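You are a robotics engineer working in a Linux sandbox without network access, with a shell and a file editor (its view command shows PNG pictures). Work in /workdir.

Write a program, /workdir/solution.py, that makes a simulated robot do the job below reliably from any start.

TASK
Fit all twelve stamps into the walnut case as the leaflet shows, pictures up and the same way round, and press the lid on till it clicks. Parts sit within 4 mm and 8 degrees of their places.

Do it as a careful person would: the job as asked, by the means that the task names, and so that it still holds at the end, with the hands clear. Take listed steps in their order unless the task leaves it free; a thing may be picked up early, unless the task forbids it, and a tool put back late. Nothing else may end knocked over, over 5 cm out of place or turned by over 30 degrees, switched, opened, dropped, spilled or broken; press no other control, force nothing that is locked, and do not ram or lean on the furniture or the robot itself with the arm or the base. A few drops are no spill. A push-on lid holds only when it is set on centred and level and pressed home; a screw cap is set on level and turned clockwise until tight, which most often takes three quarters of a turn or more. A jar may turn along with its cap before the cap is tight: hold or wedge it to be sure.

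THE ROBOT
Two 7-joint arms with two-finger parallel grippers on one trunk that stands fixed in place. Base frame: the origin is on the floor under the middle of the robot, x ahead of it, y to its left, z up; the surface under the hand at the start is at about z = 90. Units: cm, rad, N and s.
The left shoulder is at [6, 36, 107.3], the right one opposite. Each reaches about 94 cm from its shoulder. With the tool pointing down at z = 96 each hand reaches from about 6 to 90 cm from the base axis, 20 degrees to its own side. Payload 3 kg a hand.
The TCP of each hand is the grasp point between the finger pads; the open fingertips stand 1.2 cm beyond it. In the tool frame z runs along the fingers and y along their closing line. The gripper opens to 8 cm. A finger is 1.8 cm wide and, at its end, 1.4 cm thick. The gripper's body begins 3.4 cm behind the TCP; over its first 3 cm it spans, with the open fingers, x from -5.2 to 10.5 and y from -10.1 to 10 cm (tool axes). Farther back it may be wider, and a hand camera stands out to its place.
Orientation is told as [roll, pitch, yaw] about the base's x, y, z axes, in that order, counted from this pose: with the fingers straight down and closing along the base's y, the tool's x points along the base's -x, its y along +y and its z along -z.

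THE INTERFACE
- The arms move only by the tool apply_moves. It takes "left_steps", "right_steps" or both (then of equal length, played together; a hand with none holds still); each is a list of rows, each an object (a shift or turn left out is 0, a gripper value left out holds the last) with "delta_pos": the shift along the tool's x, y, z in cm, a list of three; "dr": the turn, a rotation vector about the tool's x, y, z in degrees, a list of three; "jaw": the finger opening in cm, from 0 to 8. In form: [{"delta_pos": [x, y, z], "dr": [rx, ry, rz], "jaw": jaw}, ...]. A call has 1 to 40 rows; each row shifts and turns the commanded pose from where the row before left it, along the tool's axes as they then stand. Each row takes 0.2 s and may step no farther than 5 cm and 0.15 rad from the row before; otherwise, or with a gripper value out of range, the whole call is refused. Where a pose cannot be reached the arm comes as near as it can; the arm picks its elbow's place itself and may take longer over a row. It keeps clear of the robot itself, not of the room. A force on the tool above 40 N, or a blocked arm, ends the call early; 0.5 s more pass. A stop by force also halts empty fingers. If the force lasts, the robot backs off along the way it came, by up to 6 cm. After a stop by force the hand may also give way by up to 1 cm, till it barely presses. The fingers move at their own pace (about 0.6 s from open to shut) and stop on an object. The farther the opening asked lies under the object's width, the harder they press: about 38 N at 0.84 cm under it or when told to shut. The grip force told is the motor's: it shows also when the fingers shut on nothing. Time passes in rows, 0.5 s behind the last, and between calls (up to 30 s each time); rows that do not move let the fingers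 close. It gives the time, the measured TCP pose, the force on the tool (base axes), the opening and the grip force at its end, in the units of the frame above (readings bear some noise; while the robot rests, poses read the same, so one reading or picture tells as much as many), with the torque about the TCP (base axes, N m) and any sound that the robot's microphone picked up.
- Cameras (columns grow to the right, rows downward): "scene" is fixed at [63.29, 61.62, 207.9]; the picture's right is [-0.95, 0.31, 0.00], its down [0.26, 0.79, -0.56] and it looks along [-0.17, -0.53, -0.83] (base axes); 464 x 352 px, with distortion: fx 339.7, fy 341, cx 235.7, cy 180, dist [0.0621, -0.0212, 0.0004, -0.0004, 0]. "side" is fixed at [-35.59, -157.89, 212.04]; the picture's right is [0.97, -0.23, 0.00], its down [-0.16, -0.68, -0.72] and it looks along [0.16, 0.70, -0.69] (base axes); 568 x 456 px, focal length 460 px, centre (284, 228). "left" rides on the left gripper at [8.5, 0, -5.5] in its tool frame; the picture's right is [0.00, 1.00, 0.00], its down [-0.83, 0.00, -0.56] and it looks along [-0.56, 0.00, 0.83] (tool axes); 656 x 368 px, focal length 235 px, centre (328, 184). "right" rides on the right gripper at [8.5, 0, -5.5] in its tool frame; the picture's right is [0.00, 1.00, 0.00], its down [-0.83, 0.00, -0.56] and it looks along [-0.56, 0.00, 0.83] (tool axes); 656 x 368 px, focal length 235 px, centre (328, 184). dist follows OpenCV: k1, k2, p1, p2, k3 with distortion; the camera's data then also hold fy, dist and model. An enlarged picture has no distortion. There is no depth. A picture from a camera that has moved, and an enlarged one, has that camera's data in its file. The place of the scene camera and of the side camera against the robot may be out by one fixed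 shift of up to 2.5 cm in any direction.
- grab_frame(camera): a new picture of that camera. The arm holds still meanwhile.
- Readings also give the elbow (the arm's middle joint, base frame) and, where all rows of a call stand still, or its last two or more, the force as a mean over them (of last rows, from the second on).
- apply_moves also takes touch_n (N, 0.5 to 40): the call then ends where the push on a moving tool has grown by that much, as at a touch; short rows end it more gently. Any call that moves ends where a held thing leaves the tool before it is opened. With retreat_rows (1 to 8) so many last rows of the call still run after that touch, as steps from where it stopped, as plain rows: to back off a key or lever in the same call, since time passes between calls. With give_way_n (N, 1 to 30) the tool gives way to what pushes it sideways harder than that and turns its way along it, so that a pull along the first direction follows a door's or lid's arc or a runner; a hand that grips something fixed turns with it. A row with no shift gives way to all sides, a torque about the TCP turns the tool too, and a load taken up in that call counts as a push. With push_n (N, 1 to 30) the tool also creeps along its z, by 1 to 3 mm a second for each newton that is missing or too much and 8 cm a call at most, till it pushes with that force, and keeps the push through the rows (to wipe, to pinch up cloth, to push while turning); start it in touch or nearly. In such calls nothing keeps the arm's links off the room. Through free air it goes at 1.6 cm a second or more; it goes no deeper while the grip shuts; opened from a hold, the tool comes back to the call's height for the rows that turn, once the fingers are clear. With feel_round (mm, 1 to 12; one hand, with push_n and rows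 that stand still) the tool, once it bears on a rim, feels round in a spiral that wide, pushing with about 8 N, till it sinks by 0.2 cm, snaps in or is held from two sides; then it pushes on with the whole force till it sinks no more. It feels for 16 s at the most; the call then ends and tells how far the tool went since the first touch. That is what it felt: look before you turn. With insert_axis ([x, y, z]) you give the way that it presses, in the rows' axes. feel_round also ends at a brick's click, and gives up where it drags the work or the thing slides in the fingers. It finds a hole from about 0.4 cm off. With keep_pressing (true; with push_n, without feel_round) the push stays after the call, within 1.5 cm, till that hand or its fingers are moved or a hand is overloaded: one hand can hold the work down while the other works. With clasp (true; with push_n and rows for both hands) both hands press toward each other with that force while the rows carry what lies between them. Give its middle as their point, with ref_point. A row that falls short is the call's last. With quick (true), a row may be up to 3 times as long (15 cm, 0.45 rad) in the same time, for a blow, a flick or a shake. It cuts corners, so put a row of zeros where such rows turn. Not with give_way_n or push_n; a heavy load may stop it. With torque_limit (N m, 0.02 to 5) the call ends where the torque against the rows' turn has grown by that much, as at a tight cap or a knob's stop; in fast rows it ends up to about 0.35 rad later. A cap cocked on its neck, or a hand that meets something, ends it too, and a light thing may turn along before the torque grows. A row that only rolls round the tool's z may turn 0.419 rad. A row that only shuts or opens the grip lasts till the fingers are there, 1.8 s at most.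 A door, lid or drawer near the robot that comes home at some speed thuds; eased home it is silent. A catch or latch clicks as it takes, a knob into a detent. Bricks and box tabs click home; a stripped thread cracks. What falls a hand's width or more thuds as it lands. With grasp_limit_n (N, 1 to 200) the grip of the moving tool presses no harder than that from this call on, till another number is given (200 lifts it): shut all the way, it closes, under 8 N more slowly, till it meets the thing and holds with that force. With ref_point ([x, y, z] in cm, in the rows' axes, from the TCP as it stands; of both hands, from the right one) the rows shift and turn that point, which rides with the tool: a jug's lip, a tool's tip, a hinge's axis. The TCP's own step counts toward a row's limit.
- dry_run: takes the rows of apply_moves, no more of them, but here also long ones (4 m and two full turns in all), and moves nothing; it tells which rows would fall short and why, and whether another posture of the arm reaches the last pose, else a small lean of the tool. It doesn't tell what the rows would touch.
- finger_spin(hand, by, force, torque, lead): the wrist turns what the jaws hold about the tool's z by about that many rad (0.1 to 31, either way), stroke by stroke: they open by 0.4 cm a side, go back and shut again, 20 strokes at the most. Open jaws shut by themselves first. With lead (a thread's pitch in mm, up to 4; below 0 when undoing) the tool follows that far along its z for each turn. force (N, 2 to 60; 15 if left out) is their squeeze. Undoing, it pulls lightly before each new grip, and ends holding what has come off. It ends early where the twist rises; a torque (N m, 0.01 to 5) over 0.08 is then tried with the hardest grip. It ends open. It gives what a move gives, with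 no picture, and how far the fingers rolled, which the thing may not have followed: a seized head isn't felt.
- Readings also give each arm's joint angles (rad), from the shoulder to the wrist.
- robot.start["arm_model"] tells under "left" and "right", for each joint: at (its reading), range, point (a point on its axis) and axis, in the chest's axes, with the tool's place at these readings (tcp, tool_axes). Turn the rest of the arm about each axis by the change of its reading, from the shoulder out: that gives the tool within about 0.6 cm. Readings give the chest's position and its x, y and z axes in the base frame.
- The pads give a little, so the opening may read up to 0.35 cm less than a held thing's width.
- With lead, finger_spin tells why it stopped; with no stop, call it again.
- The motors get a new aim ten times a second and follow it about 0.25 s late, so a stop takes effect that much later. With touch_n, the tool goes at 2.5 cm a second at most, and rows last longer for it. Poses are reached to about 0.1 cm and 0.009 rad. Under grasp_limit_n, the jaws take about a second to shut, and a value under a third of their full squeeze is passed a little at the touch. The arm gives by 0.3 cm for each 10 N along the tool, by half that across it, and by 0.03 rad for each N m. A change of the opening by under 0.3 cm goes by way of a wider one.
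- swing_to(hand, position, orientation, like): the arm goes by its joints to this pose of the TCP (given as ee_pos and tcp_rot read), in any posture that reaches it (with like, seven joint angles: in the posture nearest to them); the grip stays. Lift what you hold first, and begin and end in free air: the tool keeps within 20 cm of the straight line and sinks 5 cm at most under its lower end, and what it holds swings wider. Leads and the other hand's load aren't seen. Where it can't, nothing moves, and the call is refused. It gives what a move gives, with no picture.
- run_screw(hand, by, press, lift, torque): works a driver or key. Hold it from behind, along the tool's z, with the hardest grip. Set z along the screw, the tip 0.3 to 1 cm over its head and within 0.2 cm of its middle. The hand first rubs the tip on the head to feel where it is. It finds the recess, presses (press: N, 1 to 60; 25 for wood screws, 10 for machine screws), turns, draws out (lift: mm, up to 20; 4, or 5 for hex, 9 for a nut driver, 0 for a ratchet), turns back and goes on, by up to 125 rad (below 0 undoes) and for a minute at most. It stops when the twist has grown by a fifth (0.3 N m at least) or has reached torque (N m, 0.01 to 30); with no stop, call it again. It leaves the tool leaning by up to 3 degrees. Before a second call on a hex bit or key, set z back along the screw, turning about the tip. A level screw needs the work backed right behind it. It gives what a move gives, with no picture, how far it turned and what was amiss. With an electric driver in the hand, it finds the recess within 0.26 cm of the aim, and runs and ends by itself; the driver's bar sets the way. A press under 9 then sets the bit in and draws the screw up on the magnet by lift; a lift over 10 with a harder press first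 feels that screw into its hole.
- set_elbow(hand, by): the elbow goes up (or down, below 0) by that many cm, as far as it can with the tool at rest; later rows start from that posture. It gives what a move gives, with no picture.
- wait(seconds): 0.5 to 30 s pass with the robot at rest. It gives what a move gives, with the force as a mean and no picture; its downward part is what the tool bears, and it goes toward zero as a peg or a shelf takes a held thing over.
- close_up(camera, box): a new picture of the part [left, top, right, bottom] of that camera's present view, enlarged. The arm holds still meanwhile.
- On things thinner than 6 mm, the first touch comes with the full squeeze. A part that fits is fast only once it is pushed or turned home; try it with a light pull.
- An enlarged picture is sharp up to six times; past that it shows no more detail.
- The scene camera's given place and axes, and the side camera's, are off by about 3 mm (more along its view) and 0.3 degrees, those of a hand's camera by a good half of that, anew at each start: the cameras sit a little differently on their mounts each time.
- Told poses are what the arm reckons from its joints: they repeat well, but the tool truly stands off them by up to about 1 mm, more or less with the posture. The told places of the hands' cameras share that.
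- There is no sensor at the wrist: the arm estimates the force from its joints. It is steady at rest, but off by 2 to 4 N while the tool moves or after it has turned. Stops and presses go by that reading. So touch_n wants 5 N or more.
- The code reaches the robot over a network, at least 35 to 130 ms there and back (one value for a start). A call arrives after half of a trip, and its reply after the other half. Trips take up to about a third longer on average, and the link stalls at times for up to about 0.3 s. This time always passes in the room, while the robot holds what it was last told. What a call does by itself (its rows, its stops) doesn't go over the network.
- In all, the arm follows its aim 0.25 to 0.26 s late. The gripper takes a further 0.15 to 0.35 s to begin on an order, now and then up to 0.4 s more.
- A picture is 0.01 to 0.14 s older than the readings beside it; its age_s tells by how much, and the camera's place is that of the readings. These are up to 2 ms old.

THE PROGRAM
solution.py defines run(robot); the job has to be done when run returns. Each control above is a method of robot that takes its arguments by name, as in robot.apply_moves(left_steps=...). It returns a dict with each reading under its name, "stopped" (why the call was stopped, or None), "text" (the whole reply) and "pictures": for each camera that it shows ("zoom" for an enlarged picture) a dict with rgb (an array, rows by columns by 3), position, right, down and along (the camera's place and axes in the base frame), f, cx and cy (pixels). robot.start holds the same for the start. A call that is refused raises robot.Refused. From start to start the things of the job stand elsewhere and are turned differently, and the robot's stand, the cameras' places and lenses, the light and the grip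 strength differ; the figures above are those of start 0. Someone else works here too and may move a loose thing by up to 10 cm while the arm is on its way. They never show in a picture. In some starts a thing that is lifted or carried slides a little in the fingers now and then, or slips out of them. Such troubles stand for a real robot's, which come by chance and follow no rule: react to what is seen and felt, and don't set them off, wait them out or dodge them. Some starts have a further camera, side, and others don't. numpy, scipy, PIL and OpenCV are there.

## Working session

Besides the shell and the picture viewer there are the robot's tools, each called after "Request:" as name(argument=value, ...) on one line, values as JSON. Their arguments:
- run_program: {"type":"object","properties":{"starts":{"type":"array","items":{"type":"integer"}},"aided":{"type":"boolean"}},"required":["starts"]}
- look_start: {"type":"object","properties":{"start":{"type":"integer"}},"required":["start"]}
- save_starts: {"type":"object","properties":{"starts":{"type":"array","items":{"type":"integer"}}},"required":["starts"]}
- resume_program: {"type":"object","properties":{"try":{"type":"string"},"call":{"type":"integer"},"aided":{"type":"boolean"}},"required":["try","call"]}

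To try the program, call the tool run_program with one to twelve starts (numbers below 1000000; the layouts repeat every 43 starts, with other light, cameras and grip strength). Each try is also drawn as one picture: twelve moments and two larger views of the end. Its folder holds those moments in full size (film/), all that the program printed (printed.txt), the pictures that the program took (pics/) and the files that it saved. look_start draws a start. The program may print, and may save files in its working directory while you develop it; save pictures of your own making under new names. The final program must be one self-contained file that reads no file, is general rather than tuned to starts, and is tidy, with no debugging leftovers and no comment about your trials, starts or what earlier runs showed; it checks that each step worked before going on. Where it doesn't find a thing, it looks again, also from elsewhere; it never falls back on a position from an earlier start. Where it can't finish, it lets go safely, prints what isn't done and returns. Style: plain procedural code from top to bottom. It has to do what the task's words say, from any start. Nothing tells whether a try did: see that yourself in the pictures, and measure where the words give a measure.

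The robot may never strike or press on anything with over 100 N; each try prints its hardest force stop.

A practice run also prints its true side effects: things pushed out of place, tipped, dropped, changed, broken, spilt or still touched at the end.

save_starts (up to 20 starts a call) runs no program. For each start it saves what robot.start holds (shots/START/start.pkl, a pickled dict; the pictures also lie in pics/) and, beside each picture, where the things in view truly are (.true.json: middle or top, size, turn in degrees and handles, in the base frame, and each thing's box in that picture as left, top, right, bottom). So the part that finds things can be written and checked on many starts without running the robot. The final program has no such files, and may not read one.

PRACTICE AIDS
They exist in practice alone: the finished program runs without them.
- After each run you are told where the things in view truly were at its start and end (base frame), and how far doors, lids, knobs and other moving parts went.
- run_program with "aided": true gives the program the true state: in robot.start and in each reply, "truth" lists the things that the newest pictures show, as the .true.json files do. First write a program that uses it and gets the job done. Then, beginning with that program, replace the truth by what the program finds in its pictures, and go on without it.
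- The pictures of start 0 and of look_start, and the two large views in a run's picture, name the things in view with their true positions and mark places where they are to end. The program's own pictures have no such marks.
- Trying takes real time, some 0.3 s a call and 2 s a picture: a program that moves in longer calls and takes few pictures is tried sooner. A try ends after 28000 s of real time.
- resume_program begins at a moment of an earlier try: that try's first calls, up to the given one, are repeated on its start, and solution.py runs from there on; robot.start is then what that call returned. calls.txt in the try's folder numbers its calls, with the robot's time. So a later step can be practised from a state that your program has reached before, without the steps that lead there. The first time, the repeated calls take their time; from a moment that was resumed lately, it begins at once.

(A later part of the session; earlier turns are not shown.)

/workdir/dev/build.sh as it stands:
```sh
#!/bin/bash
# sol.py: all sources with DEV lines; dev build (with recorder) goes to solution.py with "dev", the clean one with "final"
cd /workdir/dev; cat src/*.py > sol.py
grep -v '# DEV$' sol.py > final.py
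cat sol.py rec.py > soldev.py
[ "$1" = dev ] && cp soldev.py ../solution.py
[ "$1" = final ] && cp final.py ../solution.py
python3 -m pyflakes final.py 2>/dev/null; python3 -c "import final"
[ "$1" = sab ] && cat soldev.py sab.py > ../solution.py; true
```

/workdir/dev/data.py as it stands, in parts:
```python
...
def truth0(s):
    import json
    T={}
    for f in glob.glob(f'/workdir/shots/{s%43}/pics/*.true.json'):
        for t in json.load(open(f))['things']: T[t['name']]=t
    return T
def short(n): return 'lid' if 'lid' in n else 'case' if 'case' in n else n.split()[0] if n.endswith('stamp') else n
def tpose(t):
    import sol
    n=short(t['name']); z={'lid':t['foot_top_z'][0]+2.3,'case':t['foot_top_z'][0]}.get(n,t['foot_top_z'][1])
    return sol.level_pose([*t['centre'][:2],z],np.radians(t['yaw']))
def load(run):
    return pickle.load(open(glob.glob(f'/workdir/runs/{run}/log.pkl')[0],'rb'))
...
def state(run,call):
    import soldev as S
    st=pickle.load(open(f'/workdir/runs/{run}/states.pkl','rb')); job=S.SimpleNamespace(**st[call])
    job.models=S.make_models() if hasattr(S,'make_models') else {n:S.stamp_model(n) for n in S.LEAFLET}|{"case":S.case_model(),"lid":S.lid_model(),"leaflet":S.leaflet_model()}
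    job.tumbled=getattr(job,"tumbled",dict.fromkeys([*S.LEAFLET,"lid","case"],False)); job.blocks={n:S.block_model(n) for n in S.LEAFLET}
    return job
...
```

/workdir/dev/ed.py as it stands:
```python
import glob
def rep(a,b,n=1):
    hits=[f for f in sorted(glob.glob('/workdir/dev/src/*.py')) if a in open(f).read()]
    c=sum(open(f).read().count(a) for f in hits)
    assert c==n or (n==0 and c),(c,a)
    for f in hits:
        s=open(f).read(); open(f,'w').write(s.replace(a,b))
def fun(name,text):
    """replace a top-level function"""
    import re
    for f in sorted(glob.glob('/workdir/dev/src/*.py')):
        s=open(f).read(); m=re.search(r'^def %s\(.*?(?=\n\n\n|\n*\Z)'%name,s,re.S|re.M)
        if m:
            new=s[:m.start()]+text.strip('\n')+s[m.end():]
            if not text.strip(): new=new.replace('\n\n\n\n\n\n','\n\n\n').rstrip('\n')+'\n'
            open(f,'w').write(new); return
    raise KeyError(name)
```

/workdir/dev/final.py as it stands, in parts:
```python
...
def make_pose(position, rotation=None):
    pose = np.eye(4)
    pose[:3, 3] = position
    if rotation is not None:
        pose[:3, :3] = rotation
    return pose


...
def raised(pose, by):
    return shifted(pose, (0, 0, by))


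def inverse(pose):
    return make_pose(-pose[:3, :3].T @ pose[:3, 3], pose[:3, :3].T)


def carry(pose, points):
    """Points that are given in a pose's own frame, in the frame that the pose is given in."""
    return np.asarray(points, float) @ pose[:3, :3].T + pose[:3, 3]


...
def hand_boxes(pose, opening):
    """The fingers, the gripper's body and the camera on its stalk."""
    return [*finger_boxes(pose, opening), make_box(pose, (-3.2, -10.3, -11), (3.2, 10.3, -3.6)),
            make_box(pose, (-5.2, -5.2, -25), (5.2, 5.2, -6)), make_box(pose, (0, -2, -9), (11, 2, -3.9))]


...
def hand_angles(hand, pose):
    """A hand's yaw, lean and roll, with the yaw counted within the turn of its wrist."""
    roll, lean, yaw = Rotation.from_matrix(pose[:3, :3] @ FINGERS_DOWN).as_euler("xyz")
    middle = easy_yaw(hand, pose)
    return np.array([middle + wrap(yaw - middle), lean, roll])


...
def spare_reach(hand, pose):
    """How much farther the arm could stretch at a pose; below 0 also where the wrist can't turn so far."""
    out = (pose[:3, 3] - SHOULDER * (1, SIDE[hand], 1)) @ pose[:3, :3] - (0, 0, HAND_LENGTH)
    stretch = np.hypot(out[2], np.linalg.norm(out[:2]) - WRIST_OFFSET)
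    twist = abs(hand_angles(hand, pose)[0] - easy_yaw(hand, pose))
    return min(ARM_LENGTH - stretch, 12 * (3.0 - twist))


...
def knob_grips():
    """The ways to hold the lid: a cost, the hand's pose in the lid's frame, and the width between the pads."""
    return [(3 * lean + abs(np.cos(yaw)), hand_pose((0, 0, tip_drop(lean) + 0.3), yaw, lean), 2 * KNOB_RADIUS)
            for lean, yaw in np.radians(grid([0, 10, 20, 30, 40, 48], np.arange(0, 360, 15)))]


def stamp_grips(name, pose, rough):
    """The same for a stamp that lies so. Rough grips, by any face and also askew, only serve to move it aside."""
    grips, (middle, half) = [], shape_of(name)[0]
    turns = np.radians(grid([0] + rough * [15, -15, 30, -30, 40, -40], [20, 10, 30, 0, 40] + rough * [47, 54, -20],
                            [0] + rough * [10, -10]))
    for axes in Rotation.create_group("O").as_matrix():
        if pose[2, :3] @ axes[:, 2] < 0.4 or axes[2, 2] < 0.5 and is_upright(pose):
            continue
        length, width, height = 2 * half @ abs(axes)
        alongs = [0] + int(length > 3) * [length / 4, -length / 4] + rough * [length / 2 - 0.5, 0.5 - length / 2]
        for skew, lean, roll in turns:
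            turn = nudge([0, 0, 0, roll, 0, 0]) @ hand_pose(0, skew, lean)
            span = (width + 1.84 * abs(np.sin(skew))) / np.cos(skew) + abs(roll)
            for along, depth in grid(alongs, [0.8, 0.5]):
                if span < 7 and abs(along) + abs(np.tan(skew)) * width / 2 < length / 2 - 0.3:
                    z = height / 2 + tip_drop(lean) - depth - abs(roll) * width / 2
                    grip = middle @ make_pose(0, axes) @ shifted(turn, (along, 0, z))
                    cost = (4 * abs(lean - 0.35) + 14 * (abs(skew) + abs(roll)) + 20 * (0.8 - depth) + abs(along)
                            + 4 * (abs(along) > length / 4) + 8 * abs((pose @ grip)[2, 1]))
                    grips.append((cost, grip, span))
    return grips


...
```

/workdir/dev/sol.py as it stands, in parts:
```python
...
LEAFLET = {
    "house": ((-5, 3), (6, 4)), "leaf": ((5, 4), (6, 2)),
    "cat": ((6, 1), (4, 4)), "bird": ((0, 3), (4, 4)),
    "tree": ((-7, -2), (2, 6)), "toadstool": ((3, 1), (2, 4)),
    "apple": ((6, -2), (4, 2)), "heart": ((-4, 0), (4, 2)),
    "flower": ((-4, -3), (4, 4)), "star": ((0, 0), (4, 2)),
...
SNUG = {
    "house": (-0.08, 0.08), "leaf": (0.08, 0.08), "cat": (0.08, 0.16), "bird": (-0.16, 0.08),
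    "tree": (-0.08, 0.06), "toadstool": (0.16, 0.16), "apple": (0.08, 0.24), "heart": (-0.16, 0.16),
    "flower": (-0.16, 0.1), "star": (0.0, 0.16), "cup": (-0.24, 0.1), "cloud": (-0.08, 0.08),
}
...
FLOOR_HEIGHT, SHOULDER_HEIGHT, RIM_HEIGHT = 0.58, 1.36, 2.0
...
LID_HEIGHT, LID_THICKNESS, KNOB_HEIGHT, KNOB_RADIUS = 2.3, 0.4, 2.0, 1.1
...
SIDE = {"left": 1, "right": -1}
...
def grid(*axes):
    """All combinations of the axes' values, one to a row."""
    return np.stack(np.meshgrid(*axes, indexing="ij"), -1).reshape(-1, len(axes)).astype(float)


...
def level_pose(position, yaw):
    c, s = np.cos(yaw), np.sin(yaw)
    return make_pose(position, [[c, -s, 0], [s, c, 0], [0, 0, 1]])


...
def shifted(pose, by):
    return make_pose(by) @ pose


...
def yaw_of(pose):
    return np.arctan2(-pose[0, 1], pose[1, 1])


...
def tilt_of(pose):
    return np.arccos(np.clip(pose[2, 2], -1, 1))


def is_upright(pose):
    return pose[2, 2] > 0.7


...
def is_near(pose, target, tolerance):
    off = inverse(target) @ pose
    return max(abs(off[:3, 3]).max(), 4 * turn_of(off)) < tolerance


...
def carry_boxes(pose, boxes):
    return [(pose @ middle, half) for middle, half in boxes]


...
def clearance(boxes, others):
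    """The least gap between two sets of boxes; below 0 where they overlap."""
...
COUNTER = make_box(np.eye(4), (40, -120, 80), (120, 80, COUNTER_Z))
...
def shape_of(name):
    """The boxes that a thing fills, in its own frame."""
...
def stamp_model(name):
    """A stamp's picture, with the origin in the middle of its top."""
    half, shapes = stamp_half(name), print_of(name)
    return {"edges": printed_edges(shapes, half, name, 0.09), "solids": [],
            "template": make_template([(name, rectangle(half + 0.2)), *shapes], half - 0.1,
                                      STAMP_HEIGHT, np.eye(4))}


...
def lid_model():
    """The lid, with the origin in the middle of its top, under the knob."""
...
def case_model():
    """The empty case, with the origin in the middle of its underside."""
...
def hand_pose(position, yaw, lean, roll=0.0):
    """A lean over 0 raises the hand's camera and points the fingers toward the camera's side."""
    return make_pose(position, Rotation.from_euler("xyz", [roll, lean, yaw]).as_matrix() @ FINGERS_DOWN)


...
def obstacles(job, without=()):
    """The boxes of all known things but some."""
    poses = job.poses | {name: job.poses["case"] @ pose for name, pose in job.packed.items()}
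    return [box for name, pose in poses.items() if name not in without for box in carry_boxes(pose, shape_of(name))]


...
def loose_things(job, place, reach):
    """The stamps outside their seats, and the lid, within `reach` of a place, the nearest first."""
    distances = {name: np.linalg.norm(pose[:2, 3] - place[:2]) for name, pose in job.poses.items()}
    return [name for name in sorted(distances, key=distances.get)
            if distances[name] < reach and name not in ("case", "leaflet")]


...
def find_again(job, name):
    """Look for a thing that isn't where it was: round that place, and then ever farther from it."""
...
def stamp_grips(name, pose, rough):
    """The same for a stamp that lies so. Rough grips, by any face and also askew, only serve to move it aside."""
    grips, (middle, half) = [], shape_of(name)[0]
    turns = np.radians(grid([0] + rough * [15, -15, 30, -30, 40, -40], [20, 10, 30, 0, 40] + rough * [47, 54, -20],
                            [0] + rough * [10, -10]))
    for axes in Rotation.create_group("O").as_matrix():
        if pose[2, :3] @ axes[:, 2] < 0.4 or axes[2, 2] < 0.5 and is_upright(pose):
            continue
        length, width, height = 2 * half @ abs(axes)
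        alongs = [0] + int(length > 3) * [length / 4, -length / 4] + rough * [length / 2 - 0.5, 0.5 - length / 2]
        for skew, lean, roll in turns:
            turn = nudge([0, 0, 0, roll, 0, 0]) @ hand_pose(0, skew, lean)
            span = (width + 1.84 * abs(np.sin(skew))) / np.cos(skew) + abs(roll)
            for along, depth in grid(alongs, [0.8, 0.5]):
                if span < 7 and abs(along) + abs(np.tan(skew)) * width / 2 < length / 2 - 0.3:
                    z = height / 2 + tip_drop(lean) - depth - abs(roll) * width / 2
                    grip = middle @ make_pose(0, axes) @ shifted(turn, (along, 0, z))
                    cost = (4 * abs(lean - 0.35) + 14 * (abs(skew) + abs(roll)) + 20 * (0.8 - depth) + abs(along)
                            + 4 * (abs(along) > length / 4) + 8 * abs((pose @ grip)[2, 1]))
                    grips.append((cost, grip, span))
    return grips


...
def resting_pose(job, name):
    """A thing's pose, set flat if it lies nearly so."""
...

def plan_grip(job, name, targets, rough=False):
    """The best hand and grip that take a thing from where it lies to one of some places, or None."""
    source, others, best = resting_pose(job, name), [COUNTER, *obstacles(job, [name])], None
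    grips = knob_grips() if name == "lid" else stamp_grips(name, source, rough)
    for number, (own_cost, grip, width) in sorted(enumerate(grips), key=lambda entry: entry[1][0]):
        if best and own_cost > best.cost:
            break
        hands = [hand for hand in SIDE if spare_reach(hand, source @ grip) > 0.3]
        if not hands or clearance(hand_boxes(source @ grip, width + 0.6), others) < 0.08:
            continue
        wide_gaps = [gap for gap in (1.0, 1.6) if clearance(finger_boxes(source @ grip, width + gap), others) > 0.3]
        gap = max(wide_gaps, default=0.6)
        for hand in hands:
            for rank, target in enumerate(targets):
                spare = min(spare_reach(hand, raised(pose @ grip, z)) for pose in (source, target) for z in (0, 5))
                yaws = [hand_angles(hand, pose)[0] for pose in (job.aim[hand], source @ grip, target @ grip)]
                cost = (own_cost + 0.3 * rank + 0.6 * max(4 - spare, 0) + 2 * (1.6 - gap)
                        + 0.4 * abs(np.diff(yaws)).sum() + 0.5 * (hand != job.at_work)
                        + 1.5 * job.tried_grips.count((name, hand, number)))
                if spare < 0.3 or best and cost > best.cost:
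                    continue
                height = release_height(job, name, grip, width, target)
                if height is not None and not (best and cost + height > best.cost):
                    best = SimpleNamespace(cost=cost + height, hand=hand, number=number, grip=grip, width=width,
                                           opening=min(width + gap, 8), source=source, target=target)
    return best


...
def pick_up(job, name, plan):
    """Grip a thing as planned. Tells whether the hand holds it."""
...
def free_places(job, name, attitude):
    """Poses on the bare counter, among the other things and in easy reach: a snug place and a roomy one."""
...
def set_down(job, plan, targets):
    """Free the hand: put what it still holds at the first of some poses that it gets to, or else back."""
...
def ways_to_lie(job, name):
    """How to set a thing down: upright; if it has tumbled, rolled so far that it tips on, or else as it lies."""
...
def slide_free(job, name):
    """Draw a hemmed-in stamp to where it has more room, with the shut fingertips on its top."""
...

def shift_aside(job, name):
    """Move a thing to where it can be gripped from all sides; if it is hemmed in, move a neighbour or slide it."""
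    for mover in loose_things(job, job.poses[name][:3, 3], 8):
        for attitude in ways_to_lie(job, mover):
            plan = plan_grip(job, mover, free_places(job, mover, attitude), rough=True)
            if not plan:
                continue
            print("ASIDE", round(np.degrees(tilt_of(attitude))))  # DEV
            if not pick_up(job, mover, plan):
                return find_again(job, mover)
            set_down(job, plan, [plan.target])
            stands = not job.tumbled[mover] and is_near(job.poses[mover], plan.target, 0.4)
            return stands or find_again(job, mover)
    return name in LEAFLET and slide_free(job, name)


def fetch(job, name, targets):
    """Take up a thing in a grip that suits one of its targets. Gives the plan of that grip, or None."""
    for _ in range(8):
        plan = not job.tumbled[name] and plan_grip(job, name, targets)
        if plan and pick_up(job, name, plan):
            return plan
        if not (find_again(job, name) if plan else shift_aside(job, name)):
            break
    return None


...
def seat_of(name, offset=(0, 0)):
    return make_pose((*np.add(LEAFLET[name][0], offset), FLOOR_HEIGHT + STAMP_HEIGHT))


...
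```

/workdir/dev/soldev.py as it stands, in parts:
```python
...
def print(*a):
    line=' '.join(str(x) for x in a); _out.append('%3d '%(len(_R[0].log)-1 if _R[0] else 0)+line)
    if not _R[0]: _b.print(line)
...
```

```bash
cd /workdir/dev && cat > /tmp/e.py <<'E'
from ed import *
rep('''def plan_grip(job, name, targets, rough=False):
    """The best hand and grip that take a thing from where it lies to one of some places, or None."""
    source, others, best = resting_pose(job, name), [COUNTER, *obstacles(job, [name])], None
''','''def plan_grip(job, name, source, targets, rough=False):
    """The best hand and grip that take a thing from one pose to any of some others, or None."""
    others, best = [COUNTER, *obstacles(job, [name])], None
''')
fun('shift_aside','''def plan_aside(job, name, targets):
    """A plan that takes a thing to a free place: if it can, to one from which a grip leads on to a target."""
    source = resting_pose(job, name)
    for attitude in ways_to_lie(job, name):
        places = free_places(job, name, attitude)
        leading_on = [place for place in places if is_upright(source) and plan_grip(job, name, place, targets)]
        for choice in leading_on, places:
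            plan = choice and plan_grip(job, name, source, choice, rough=True)
            if plan:
                print("ASIDE", round(np.degrees(tilt_of(attitude))), len(leading_on), choice is leading_on)  # DEV
                return plan
    return None


def shift_aside(job, name, targets):
    """Move a thing to where it can be gripped anew; if it is hemmed in, move a neighbour or slide it."""
    for mover in loose_things(job, job.poses[name][:3, 3], 8):
        plan = plan_aside(job, mover, targets if mover == name else [])
        if not plan:
            continue
        if not pick_up(job, mover, plan):
            return find_again(job, mover)
        set_down(job, plan, [plan.target])
        stands = not job.tumbled[mover] and is_near(job.poses[mover], plan.target, 0.4)
        return stands or find_again(job, mover)
    return name in LEAFLET and slide_free(job, name)
''')
rep('plan = not job.tumbled[name] and plan_grip(job, name, targets)','plan = not job.tumbled[name] and plan_grip(job, name, resting_pose(job, name), targets)')
rep('else shift_aside(job, name))','else shift_aside(job, name, targets))')
E
./p /tmp/e.py; ./build.sh none; cat > plansim.py <<'E'
# planning-only sweep: plansim.py MODE SEED REPS   (MODE: base | things | case)
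from data import *
from sol import *
import sys,os,time
if not os.path.exists('leaflets.pkl'):
    L={}
    for d in sorted(glob.glob('/workdir/runs/0[123]*_start*/states.pkl')):
        st=pickle.load(open(d,'rb')); s=st[max(st)] if st else {}
        if 'leaflet' in s.get('poses',{}): L[int(d.split('start')[1].split('/')[0])%43]=s['poses']['leaflet']
    pickle.dump(L,open('leaflets.pkl','wb'))
L=pickle.load(open('leaflets.pkl','rb')); M={n:stamp_model(n) for n in LEAFLET}|{'case':case_model(),'lid':lid_model()}
def make(s,rng):
    T={short(k):t for k,t in truth0(s).items()}; P={n:tpose(T[n]) for n in [*LEAFLET,'case','lid'] if n in T}
    if not -np.pi<=yaw_of(P['case'])<0: P['case']=P['case']@level_pose(0,np.pi)
    pl=[p[:2,3] for p in P.values()]; P['leaflet']=L[s]@level_pose((*rng.uniform(-.6,.6,2),0),rng.uniform(-.02,.02))
    return SimpleNamespace(poses=P,packed={},tumbled=dict.fromkeys(P,False),tried_grips=[],at_work='right',held=None,models=M,area=(np.min(pl,0),np.max(pl,0)),aim={h:hand_pose((54,68*SIDE[h],109),-2.*SIDE[h],.1) for h in SIDE})
def displace(job,n,rng,turn):
    for _ in range(50):
        a=rng.uniform(0,7); p=shifted(job.poses[n]@level_pose(0,rng.uniform(-turn,turn)),rng.uniform(5,10)*np.array([np.cos(a),np.sin(a),0]))
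        if clearance(carry_boxes(p,shape_of(n)),obstacles(job,[n]))>.8 and p[0,3]>54: job.poses[n]=p; return
def targets(job,n): return [job.poses['case']@level_pose((0,0,SHOULDER_HEIGHT+LID_HEIGHT),t) for t in (0,np.pi)] if n=='lid' else [job.poses['case']@seat_of(n,SNUG[n])]
if __name__=='__main__':
  mode=sys.argv[1]; rng=np.random.default_rng(int(sys.argv[2])); N=A=0
  for rep in range(int(sys.argv[3])):
    for s in range(31):
        job=make(s,rng)
        if mode=='case': displace(job,'case',rng,.15)
        for n in [*LEAFLET,'lid']:
            if n in job.poses:
                if mode=='things': displace(job,n,rng,3.2)
                N+=1; src=job.poses[n]
                for k in range(4):
                    p=plan_grip(job,n,job.poses[n],targets(job,n))
                    if p: break
                    for m in loose_things(job,job.poses[n][:3,3],8):
                        q=plan_aside(job,m,targets(job,n) if m==n else [])
                        if q: job.poses[m]=q.target; A+=1; break
                    else: break
                if not p or k>1: print(s,n,'FAIL' if not p else 'ok',k,src[:2,3].round(1),round(np.degrees(yaw_of(src))),'case',job.poses['case'][:2,3].round(1),round(np.degrees(yaw_of(job.poses['case']))),'leaflet gap %.1f'%clearance(carry_boxes(job.poses['case' if mode=='case' else n] ,shape_of('case' if mode=='case' else n)),carry_boxes(job.poses['leaflet'],shape_of('leaflet'))),flush=True)
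                del job.poses[n]
                if not p and mode=='case': break
            if n!='lid': job.packed[n]=seat_of(n,SNUG[n])
  print(mode,N,'picks',A,'asides')
E
(time ./p plansim.py base 0 3) > /tmp/o1 2>&1 & sleep 15; (time ./p plansim.py case 0 2) > /tmp/o2 2>&1; wait; cat /tmp/o1 /tmp/o2
```

```text
ASIDE 0 12 True
ASIDE 0 12 True
ASIDE 0 12 True
ASIDE 0 12 True
ASIDE 0 10 True
ASIDE 0 12 True
ASIDE 0 11 True
ASIDE 0 12 True
ASIDE 0 9 True
ASIDE 0 12 True
ASIDE 0 12 True
ASIDE 0 12 True
ASIDE 0 12 True
ASIDE 0 12 True
ASIDE 0 12 True
ASIDE 0 12 True
ASIDE 0 12 True
ASIDE 0 12 True
ASIDE 0 12 True
ASIDE 0 12 True
ASIDE 0 12 True
ASIDE 0 12 True
ASIDE 0 12 True
ASIDE 0 12 True
ASIDE 0 12 True
ASIDE 0 12 True
ASIDE 0 12 True
ASIDE 0 12 True
ASIDE 0 12 True
ASIDE 0 12 True
ASIDE 0 12 True
ASIDE 0 10 True
ASIDE 0 12 True
ASIDE 0 11 True
ASIDE 0 12 True
ASIDE 0 9 True
ASIDE 0 12 True
ASIDE 0 12 True
ASIDE 0 12 True
ASIDE 0 12 True
ASIDE 0 12 True
ASIDE 0 12 True
ASIDE 0 12 True
ASIDE 0 12 True
ASIDE 0 12 True
ASIDE 0 12 True
ASIDE 0 12 True
ASIDE 0 12 True
ASIDE 0 12 True
ASIDE 0 12 True
ASIDE 0 12 True
ASIDE 0 12 True
ASIDE 0 12 True
ASIDE 0 12 True
ASIDE 0 12 True
ASIDE 0 12 True
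ASIDE 0 12 True
ASIDE 0 12 True
ASIDE 0 12 True
ASIDE 0 10 True
ASIDE 0 12 True
ASIDE 0 11 True
ASIDE 0 12 True
ASIDE 0 9 True
ASIDE 0 12 True
ASIDE 0 12 True
ASIDE 0 12 True
ASIDE 0 12 True
ASIDE 0 12 True
ASIDE 0 12 True
ASIDE 0 12 True
ASIDE 0 12 True
ASIDE 0 12 True
ASIDE 0 12 True
ASIDE 0 12 True
ASIDE 0 12 True
ASIDE 0 12 True
ASIDE 0 12 True
ASIDE 0 12 True
ASIDE 0 12 True
ASIDE 0 12 True
ASIDE 0 12 True
base 1209 picks 82 asides

real	3m56.461s
user	3m52.880s
sys	0m0.140s
ASIDE 0 12 True
ASIDE 0 12 True
ASIDE 0 12 True
ASIDE 0 12 True
ASIDE 0 12 True
ASIDE 0 6 True
ASIDE 0 12 True
ASIDE 0 10 True
6 leaf FAIL 0 [93.5 43.9] 18 case [77.7  9.2] -94 leaflet gap 2.9
ASIDE 0 12 True
ASIDE 0 12 True
ASIDE 0 12 True
ASIDE 0 9 True
ASIDE 0 10 True
ASIDE 0 12 True
ASIDE 0 12 True
ASIDE 0 12 True
ASIDE 0 12 True
ASIDE 0 12 True
ASIDE 0 12 True
ASIDE 0 10 True
ASIDE 0 12 True
ASIDE 0 12 True
ASIDE 0 12 True
ASIDE 0 12 True
ASIDE 0 12 True
ASIDE 0 12 True
ASIDE 0 12 True
ASIDE 0 12 True
ASIDE 0 12 True
ASIDE 0 12 True
ASIDE 0 12 True
ASIDE 0 12 True
ASIDE 0 12 True
ASIDE 0 10 True
ASIDE 0 12 True
ASIDE 0 12 True
ASIDE 0 12 True
ASIDE 0 12 True
ASIDE 0 12 True
ASIDE 0 12 True
ASIDE 0 12 True
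ASIDE 0 12 True
ASIDE 0 12 True
ASIDE 0 12 True
ASIDE 0 10 True
ASIDE 0 12 True
ASIDE 0 8 True
ASIDE 0 12 True
ASIDE 0 12 True
ASIDE 0 12 True
ASIDE 0 12 True
ASIDE 0 12 True
ASIDE 0 12 True
ASIDE 0 10 True
ASIDE 0 12 True
ASIDE 0 12 True
ASIDE 0 12 True
ASIDE 0 12 True
ASIDE 0 12 True
ASIDE 0 12 True
ASIDE 0 12 True
ASIDE 0 12 True
ASIDE 0 12 True
ASIDE 0 12 True
ASIDE 0 12 True
ASIDE 0 12 True
ASIDE 0 12 True
ASIDE 0 12 True
ASIDE 0 12 True
ASIDE 0 12 True
ASIDE 0 12 True
ASIDE 0 12 True
ASIDE 0 10 True
ASIDE 0 8 True
ASIDE 0 12 True
ASIDE 0 12 True
ASIDE 0 12 True
case 795 picks 77 asides

real	3m29.787s
user	3m26.885s
sys	0m0.119s
```

```bash
cd /workdir/dev; sed -i 's/^from sol import \*/from final import */' plansim.py; (time ./p plansim.py things 1 2) > /tmp/o1 2>&1 & (time ./p plansim.py things 2 2) > /tmp/o2 2>&1; wait; cat /tmp/o1 /tmp/o2 | sed 's/case \[[^]]*\] -\?[0-9]*//' | grep -v '^$\|user\|sys'
```

```text
3 lid FAIL 0 [ 99.1 -30.4] -22  leaflet gap 5.5
4 leaf FAIL 0 [100.1  17.9] -24  leaflet gap 1.8
9 cloud FAIL 0 [101.6  26.9] 107  leaflet gap 9.7
15 house FAIL 0 [ 99.8 -26.4] -111  leaflet gap 13.7
16 star FAIL 0 [100.3 -22.7] -74  leaflet gap 6.1
19 flower FAIL 0 [101.1 -32.4] -127  leaflet gap 1.9
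20 apple FAIL 0 [95.9 17.6] -135  leaflet gap 2.4
22 apple FAIL 0 [99.4 13.1] 18  leaflet gap 1.1
26 house FAIL 0 [ 97.1 -42. ] 155  leaflet gap 3.9
29 cup FAIL 0 [104.   35.6] 174  leaflet gap 5.1
4 leaf FAIL 0 [96. 19.] 25  leaflet gap 3.1
14 bird FAIL 0 [ 96.2 -12.2] 171  leaflet gap 6.0
22 apple FAIL 0 [96.2 14.1] -112  leaflet gap 1.6
29 cup FAIL 0 [100.9  35.1] -117  leaflet gap 3.9
things 806 picks 44 asides
real	2m43.924s
1 star FAIL 0 [104.1 -18.7] -12  leaflet gap 5.5
4 leaf FAIL 0 [101.3  22.2] 122  leaflet gap 3.6
12 star FAIL 0 [ 98.5 -21.6] -101  leaflet gap 6.7
21 cup FAIL 0 [99.8 26.3] -52  leaflet gap 7.3
6 leaf FAIL 0 [100.5  44.6] -169  leaflet gap 4.8
14 bird FAIL 0 [101.4 -15.6] 145  leaflet gap 8.1
15 house FAIL 0 [ 97.5 -16.8] -21  leaflet gap 4.6
19 flower FAIL 0 [101.4 -37.2] 83  leaflet gap 7.9
26 house FAIL 0 [ 99. -43.] -116  leaflet gap 5.1
things 806 picks 61 asides
real	3m12.065s
```

```bash
cd /workdir/dev && cat > /tmp/a.py <<'E'
from plansim import *
rng=np.random.default_rng(0)
for s in range(31):
    job=make(s,rng); R={n:np.linalg.norm(abs(p[:2,3])-(6,36)) for n,p in job.poses.items() if n not in('case','leaflet')}; n=max(R,key=R.get)
    if R[n]<85: continue
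    C=[]
    for k in range(8):
        job=make(s,rng); src=shifted(job.poses[n],(*rng.uniform(-.3,.3,2),0)); O=[COUNTER,*obstacles(job,[n])]
        G=knob_grips() if n=='lid' else stamp_grips(n,src,True)
        C.append(sum(1 for c,g,w in G if max(min(spare_reach(h,raised(src@g,z)) for z in (0,5)) for h in SIDE)>.3 and clearance(hand_boxes(src@g,w+.6),O)>=.08))
    print(s,n,round(R[n],1),C,flush=True)
E
./p /tmp/a.py; cat > /tmp/b.py <<'E'
from data import *
from final import *
E=[]
for d in sorted(glob.glob('/workdir/runs/0[23]*_start*/states.pkl')):
    run=d.split('/')[-2]
    if run[:3] not in('023','029','032'): continue
    st=pickle.load(open(d,'rb')); P=st[max(st)]['poses']['leaflet']
    T=[t for e in load(run) for t in e[2].get('truth',[]) if t['name']=='leaflet' and abs(t['centre'][1]-P[1,3])<15]
    if T: Q=level_pose((*T[0]['centre'][:2],90),np.radians(T[0]['yaw']))@make_pose((0,-9.65,0)); o=inverse(Q)@P; E.append([*o[:2,3],np.degrees(yaw_of(o))])
E=np.array(E); print(E.mean(0),E.std(0),E.min(0),E.max(0))
E
./p /tmp/b.py
```

```text
1 star 91.3 [60, 65, 66, 72, 73, 65, 87, 68]
3 lid 88.0 [15, 15, 15, 15, 15, 15, 15, 15]
4 leaf 87.3 [56, 34, 59, 60, 49, 31, 58, 38]
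5 tree 87.3 [127, 151, 145, 116, 112, 157, 125, 148]
6 leaf 87.9 [0, 4, 4, 1, 4, 2, 1, 3]
7 lid 88.7 [14, 14, 13, 13, 13, 12, 14, 13]
9 cloud 87.9 [218, 207, 208, 186, 192, 188, 213, 181]
12 star 86.1 [314, 299, 345, 367, 299, 288, 334, 313]
14 bird 88.5 [226, 211, 210, 236, 188, 189, 230, 240]
15 house 87.2 [257, 251, 280, 266, 271, 282, 285, 279]
16 star 86.5 [273, 230, 252, 257, 291, 273, 264, 272]
19 flower 88.7 [197, 137, 161, 152, 164, 139, 173, 164]
21 cup 86.5 [80, 84, 88, 92, 92, 88, 90, 84]
22 apple 88.2 [160, 182, 152, 167, 177, 170, 186, 173]
26 house 87.1 [32, 35, 33, 38, 46, 35, 45, 33]
29 cup 89.7 [89, 101, 93, 119, 101, 99, 120, 122]
[ 0.     0.218 -0.212] [0.492 0.137 0.419] [-1.134  0.009 -1.256] [1.082 0.515 1.038]
```

```bash
cd /workdir/dev && cat > /tmp/a.py <<'E'
from plansim import *
import final,inspect
rng=np.random.default_rng(0)
job=make(6,rng); job.poses['leaflet']=L[6]; n='leaf'; src=job.poses[n]
print(carry(inverse(L[6]),src[:3,3]),np.degrees(yaw_of(L[6])),L[6][:2,3])
code=inspect.getsource(stamp_grips).replace('[15, -15, 30, -30, 40, -40]','[15,-15,30,-30,40,-40,50,-50]').replace('[10, -10]','[10,-10,20,-20,30,-30]').replace('grips.append((cost, grip, span))','grips.append((cost, grip, span,np.degrees([skew,lean,roll]).round(),along,depth))')
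exec(code); O=[COUNTER,*obstacles(job,[n])]; LB=carry_boxes(L[6],shape_of('leaflet')); R=[]
for c,g,w,a,al,d in stamp_grips(n,src,True):
    r=min(spare_reach('left',raised(src@g,z)) for z in (0,5))
    if r>-.5 and clearance(hand_boxes(src@g,w+.6),[COUNTER])>.08:
        cl=[round(clearance([b],LB),1) for b in hand_boxes(src@g,w+.6)]
        if min(cl)>-1: R.append((min(r-.3,min(cl)),round(c,1),round(w,1),a,round(al,1),d,round(r,1),np.array(cl[3:]),round(np.degrees(hand_angles('left',src@g)[0]))))
seen=set()
for r in sorted(R,key=lambda r:-r[0]):
    k=(tuple(r[3]),r[-1])
    if k not in seen and len(seen)<30: seen.add(k); print(*r[1:])
E
./p /tmp/a.py; ./d 023_start6 | grep -A8 -m1 ASIDE | cut -c1-120
```

```text
[-27.728  10.993   2.6  ] -77.49773744815121 [88.77 14.45]
21.7 5.5 [-50.  40.  20.] 1.5 0.8 1.3 [2.3 1.9 5.1 4.2] -196
25.6 4.4 [-40.  40.  20.] 1.5 0.5 4.0 [2.2 0.7 4.6 4.7] -184
23.1 4.2 [-40.  54.  10.] 1.5 0.5 3.2 [2.  0.6 4.1 4.5] -189
29.6 5.7 [-50.  20.  30.] 1.5 0.5 0.5 [2.4 1.7 4.7 3. ] -199
22.6 4.2 [-40.  47.  10.] 1.5 0.5 2.6 [1.9 0.2 3.6 3.6] -192
21.0 5.5 [-50.  30.  20.] 1.5 0.8 0.5 [2.1 1.2 4.1 2.7] -201
19.4 5.4 [-50.  54.  10.] 1.5 0.8 0.4 [2.2 1.9 4.9 4.2] -201
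24.9 4.4 [-40.  30.  20.] 1.5 0.5 3.0 [ 2.  -0.   3.8  3.5] -190
19.6 4.1 [-40.  54.   0.] 1.5 0.5 0.8 [ 1.8 -0.2  2.7  2.5] -202
22.2 4.2 [-40.  40.  10.] 1.5 0.5 2.3 [ 1.8 -0.3  3.1  2.8] -194
18.9 5.4 [-50.  47.  10.] 1.5 0.8 -0.1 [2.  1.4 4.3 3.2] -203
20.3 5.5 [-50.  20.  20.] 1.5 0.8 -0.1 [1.9 0.4 3.1 1.3] -205
23.5 3.6 [-30.  40.  20.] 1.5 0.5 5.4 [ 2.1 -0.6  4.2  5.4] -174
18.4 5.4 [-50.  40.  10.] 1.5 0.8 -0.3 [1.9 0.9 3.6 2.2] -205
25.8 5.4 [-50. -20. -10.] -1.5 0.5 -0.3 [ 8.1 -0.6  1.7  6.1] -29
20.8 3.5 [-30.  54.  10.] 1.5 0.5 5.9 [ 1.9 -0.7  3.4  4.8] -178
19.1 4.1 [-40.  47.   0.] 1.5 0.5 1.0 [ 1.7 -0.7  2.2  1.7] -202
17.7 5.4 [-50.  30.  10.] 1.5 0.8 -0.5 [1.8 0.1 2.6 0.9] -208
24.2 4.4 [-40.  20.  20.] 1.5 0.5 0.8 [ 1.9 -0.8  3.   2.2] -194
 67 ASIDE 0
 67 leaf left cost 18.7 w 4.2 open 5.8 yaw/lean [-178. 53.] at [58.47 -.19]
 69 track leaf .99 1.0 [.1 -.01 -.08] 
 71 grip 1.87 4.22
 74 UNWOUND [-.64, .22, .82, 1.75, -.25, 1.17, -2.31]
 76 held .38 .91 [-.02 -.01 -.03 0 0 -.4] loose .44 [.25 -.1 -.25 .2 .1 1.6]
 79 leaf left cost 1.5 w 5.9 open 7.5 yaw/lean [-177. 20.] at [79.61 10.61]
 81 track leaf .98 1.0 [.45 .37 -.17] 
 83 grip 5.83 5.92
```

```bash
cd /workdir/dev && cat > /tmp/e.py <<'E'
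from ed import *
rep('''    turns = np.radians(grid([0] + rough * [15, -15, 30, -30, 40, -40], [20, 10, 30, 0, 40] + rough * [47, 54, -20],
                            [0] + rough * [10, -10]))
''','''    turns = np.radians(grid([0] + rough * [15, -15, 30, -30, 40, -40, 47, -47],
                            [20, 10, 30, 0, 40] + rough * [47, 54, -20], [0] + rough * [10, -10, 20, -20]))
''')
E
./p /tmp/e.py; ./build.sh none; cat > /tmp/a.py <<'E'
from plansim import *
rng=np.random.default_rng(0); n='leaf'
for k in range(16):
    job=make(6,rng); job.poses['leaflet']=job.poses['leaflet']@make_pose((rng.uniform(-.6,.6),0,0)); job.poses[n]=shifted(job.poses[n],(*rng.uniform(-.3,.3,2),0)); t=time.time()
    p=plan_aside(job,n,targets(job,n)); print(p and (round(p.cost,1),round(p.width,1),np.degrees(hand_angles('left',p.source@p.grip)).round(),p.target[:2,3].round()),round(time.time()-t,1))
job=state('032_start1643',41); t=time.time(); p=plan_aside(job,n,targets(job,n)); print(p.hand,p.target[:2,3],yaw_of(p.target),plan_grip(job,n,p.target,targets(job,n)).hand,time.time()-t)
E
./p /tmp/a.py | sed 's/np.float64//g'
```

```text
((20.7), (4.2), array([-189.,   60.,   15.]), array([66., -5.])) 3.4
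((20.6), (4.2), array([-192.,   53.,   13.]), array([66., -5.])) 3.6
((23.3), (5.0), array([-200.,   54.,   12.]), array([66., -5.])) 3.2
((20.7), (4.2), array([-189.,   60.,   15.]), array([66., -5.])) 3.3
((20.7), (4.2), array([-189.,   60.,   15.]), array([66., -5.])) 3.2
((20.6), (4.2), array([-192.,   53.,   13.]), array([66., -5.])) 3.2
((20.7), (4.2), array([-189.,   60.,   15.]), array([66., -5.])) 2.7
((20.6), (5.0), array([-202.,   47.,   10.]), array([66., -5.])) 2.8
((24.5), (5.0), array([-200.,   54.,   12.]), array([66., -5.])) 3.1
((20.7), (4.2), array([-189.,   60.,   15.]), array([66., -5.])) 2.8
((20.6), (4.2), array([-192.,   53.,   13.]), array([66., -5.])) 2.8
((20.6), (4.2), array([-192.,   53.,   13.]), array([66., -5.])) 2.8
((20.6), (4.2), array([-192.,   53.,   13.]), array([66., -5.])) 2.9
((20.6), (4.2), array([-192.,   53.,   13.]), array([66., -5.])) 3.3
((17.8), (4.1), array([-202.,   54.,    0.]), array([66., -5.])) 3.1
((17.1), (4.1), array([-202.,   47.,   -0.]), array([66., -5.])) 3.0
right [70.21  7.78] 0.7002731498773576 right 1.8270294666290283
```

```bash
cd /workdir/dev && ./build.sh dev; python3 lint.py; cp -r src keep/src033; python3 -c "print([l+43*k for l,k in zip([6,6,6,9,3,11,19,23,25,27,30],range(11,200,7))])"
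```

```text
unused run
run undefined {'refusal'}
blank runs [] lines 1545
[479, 780, 1081, 1385, 1680, 1989, 2298, 2603, 2906, 3209, 3513]
```

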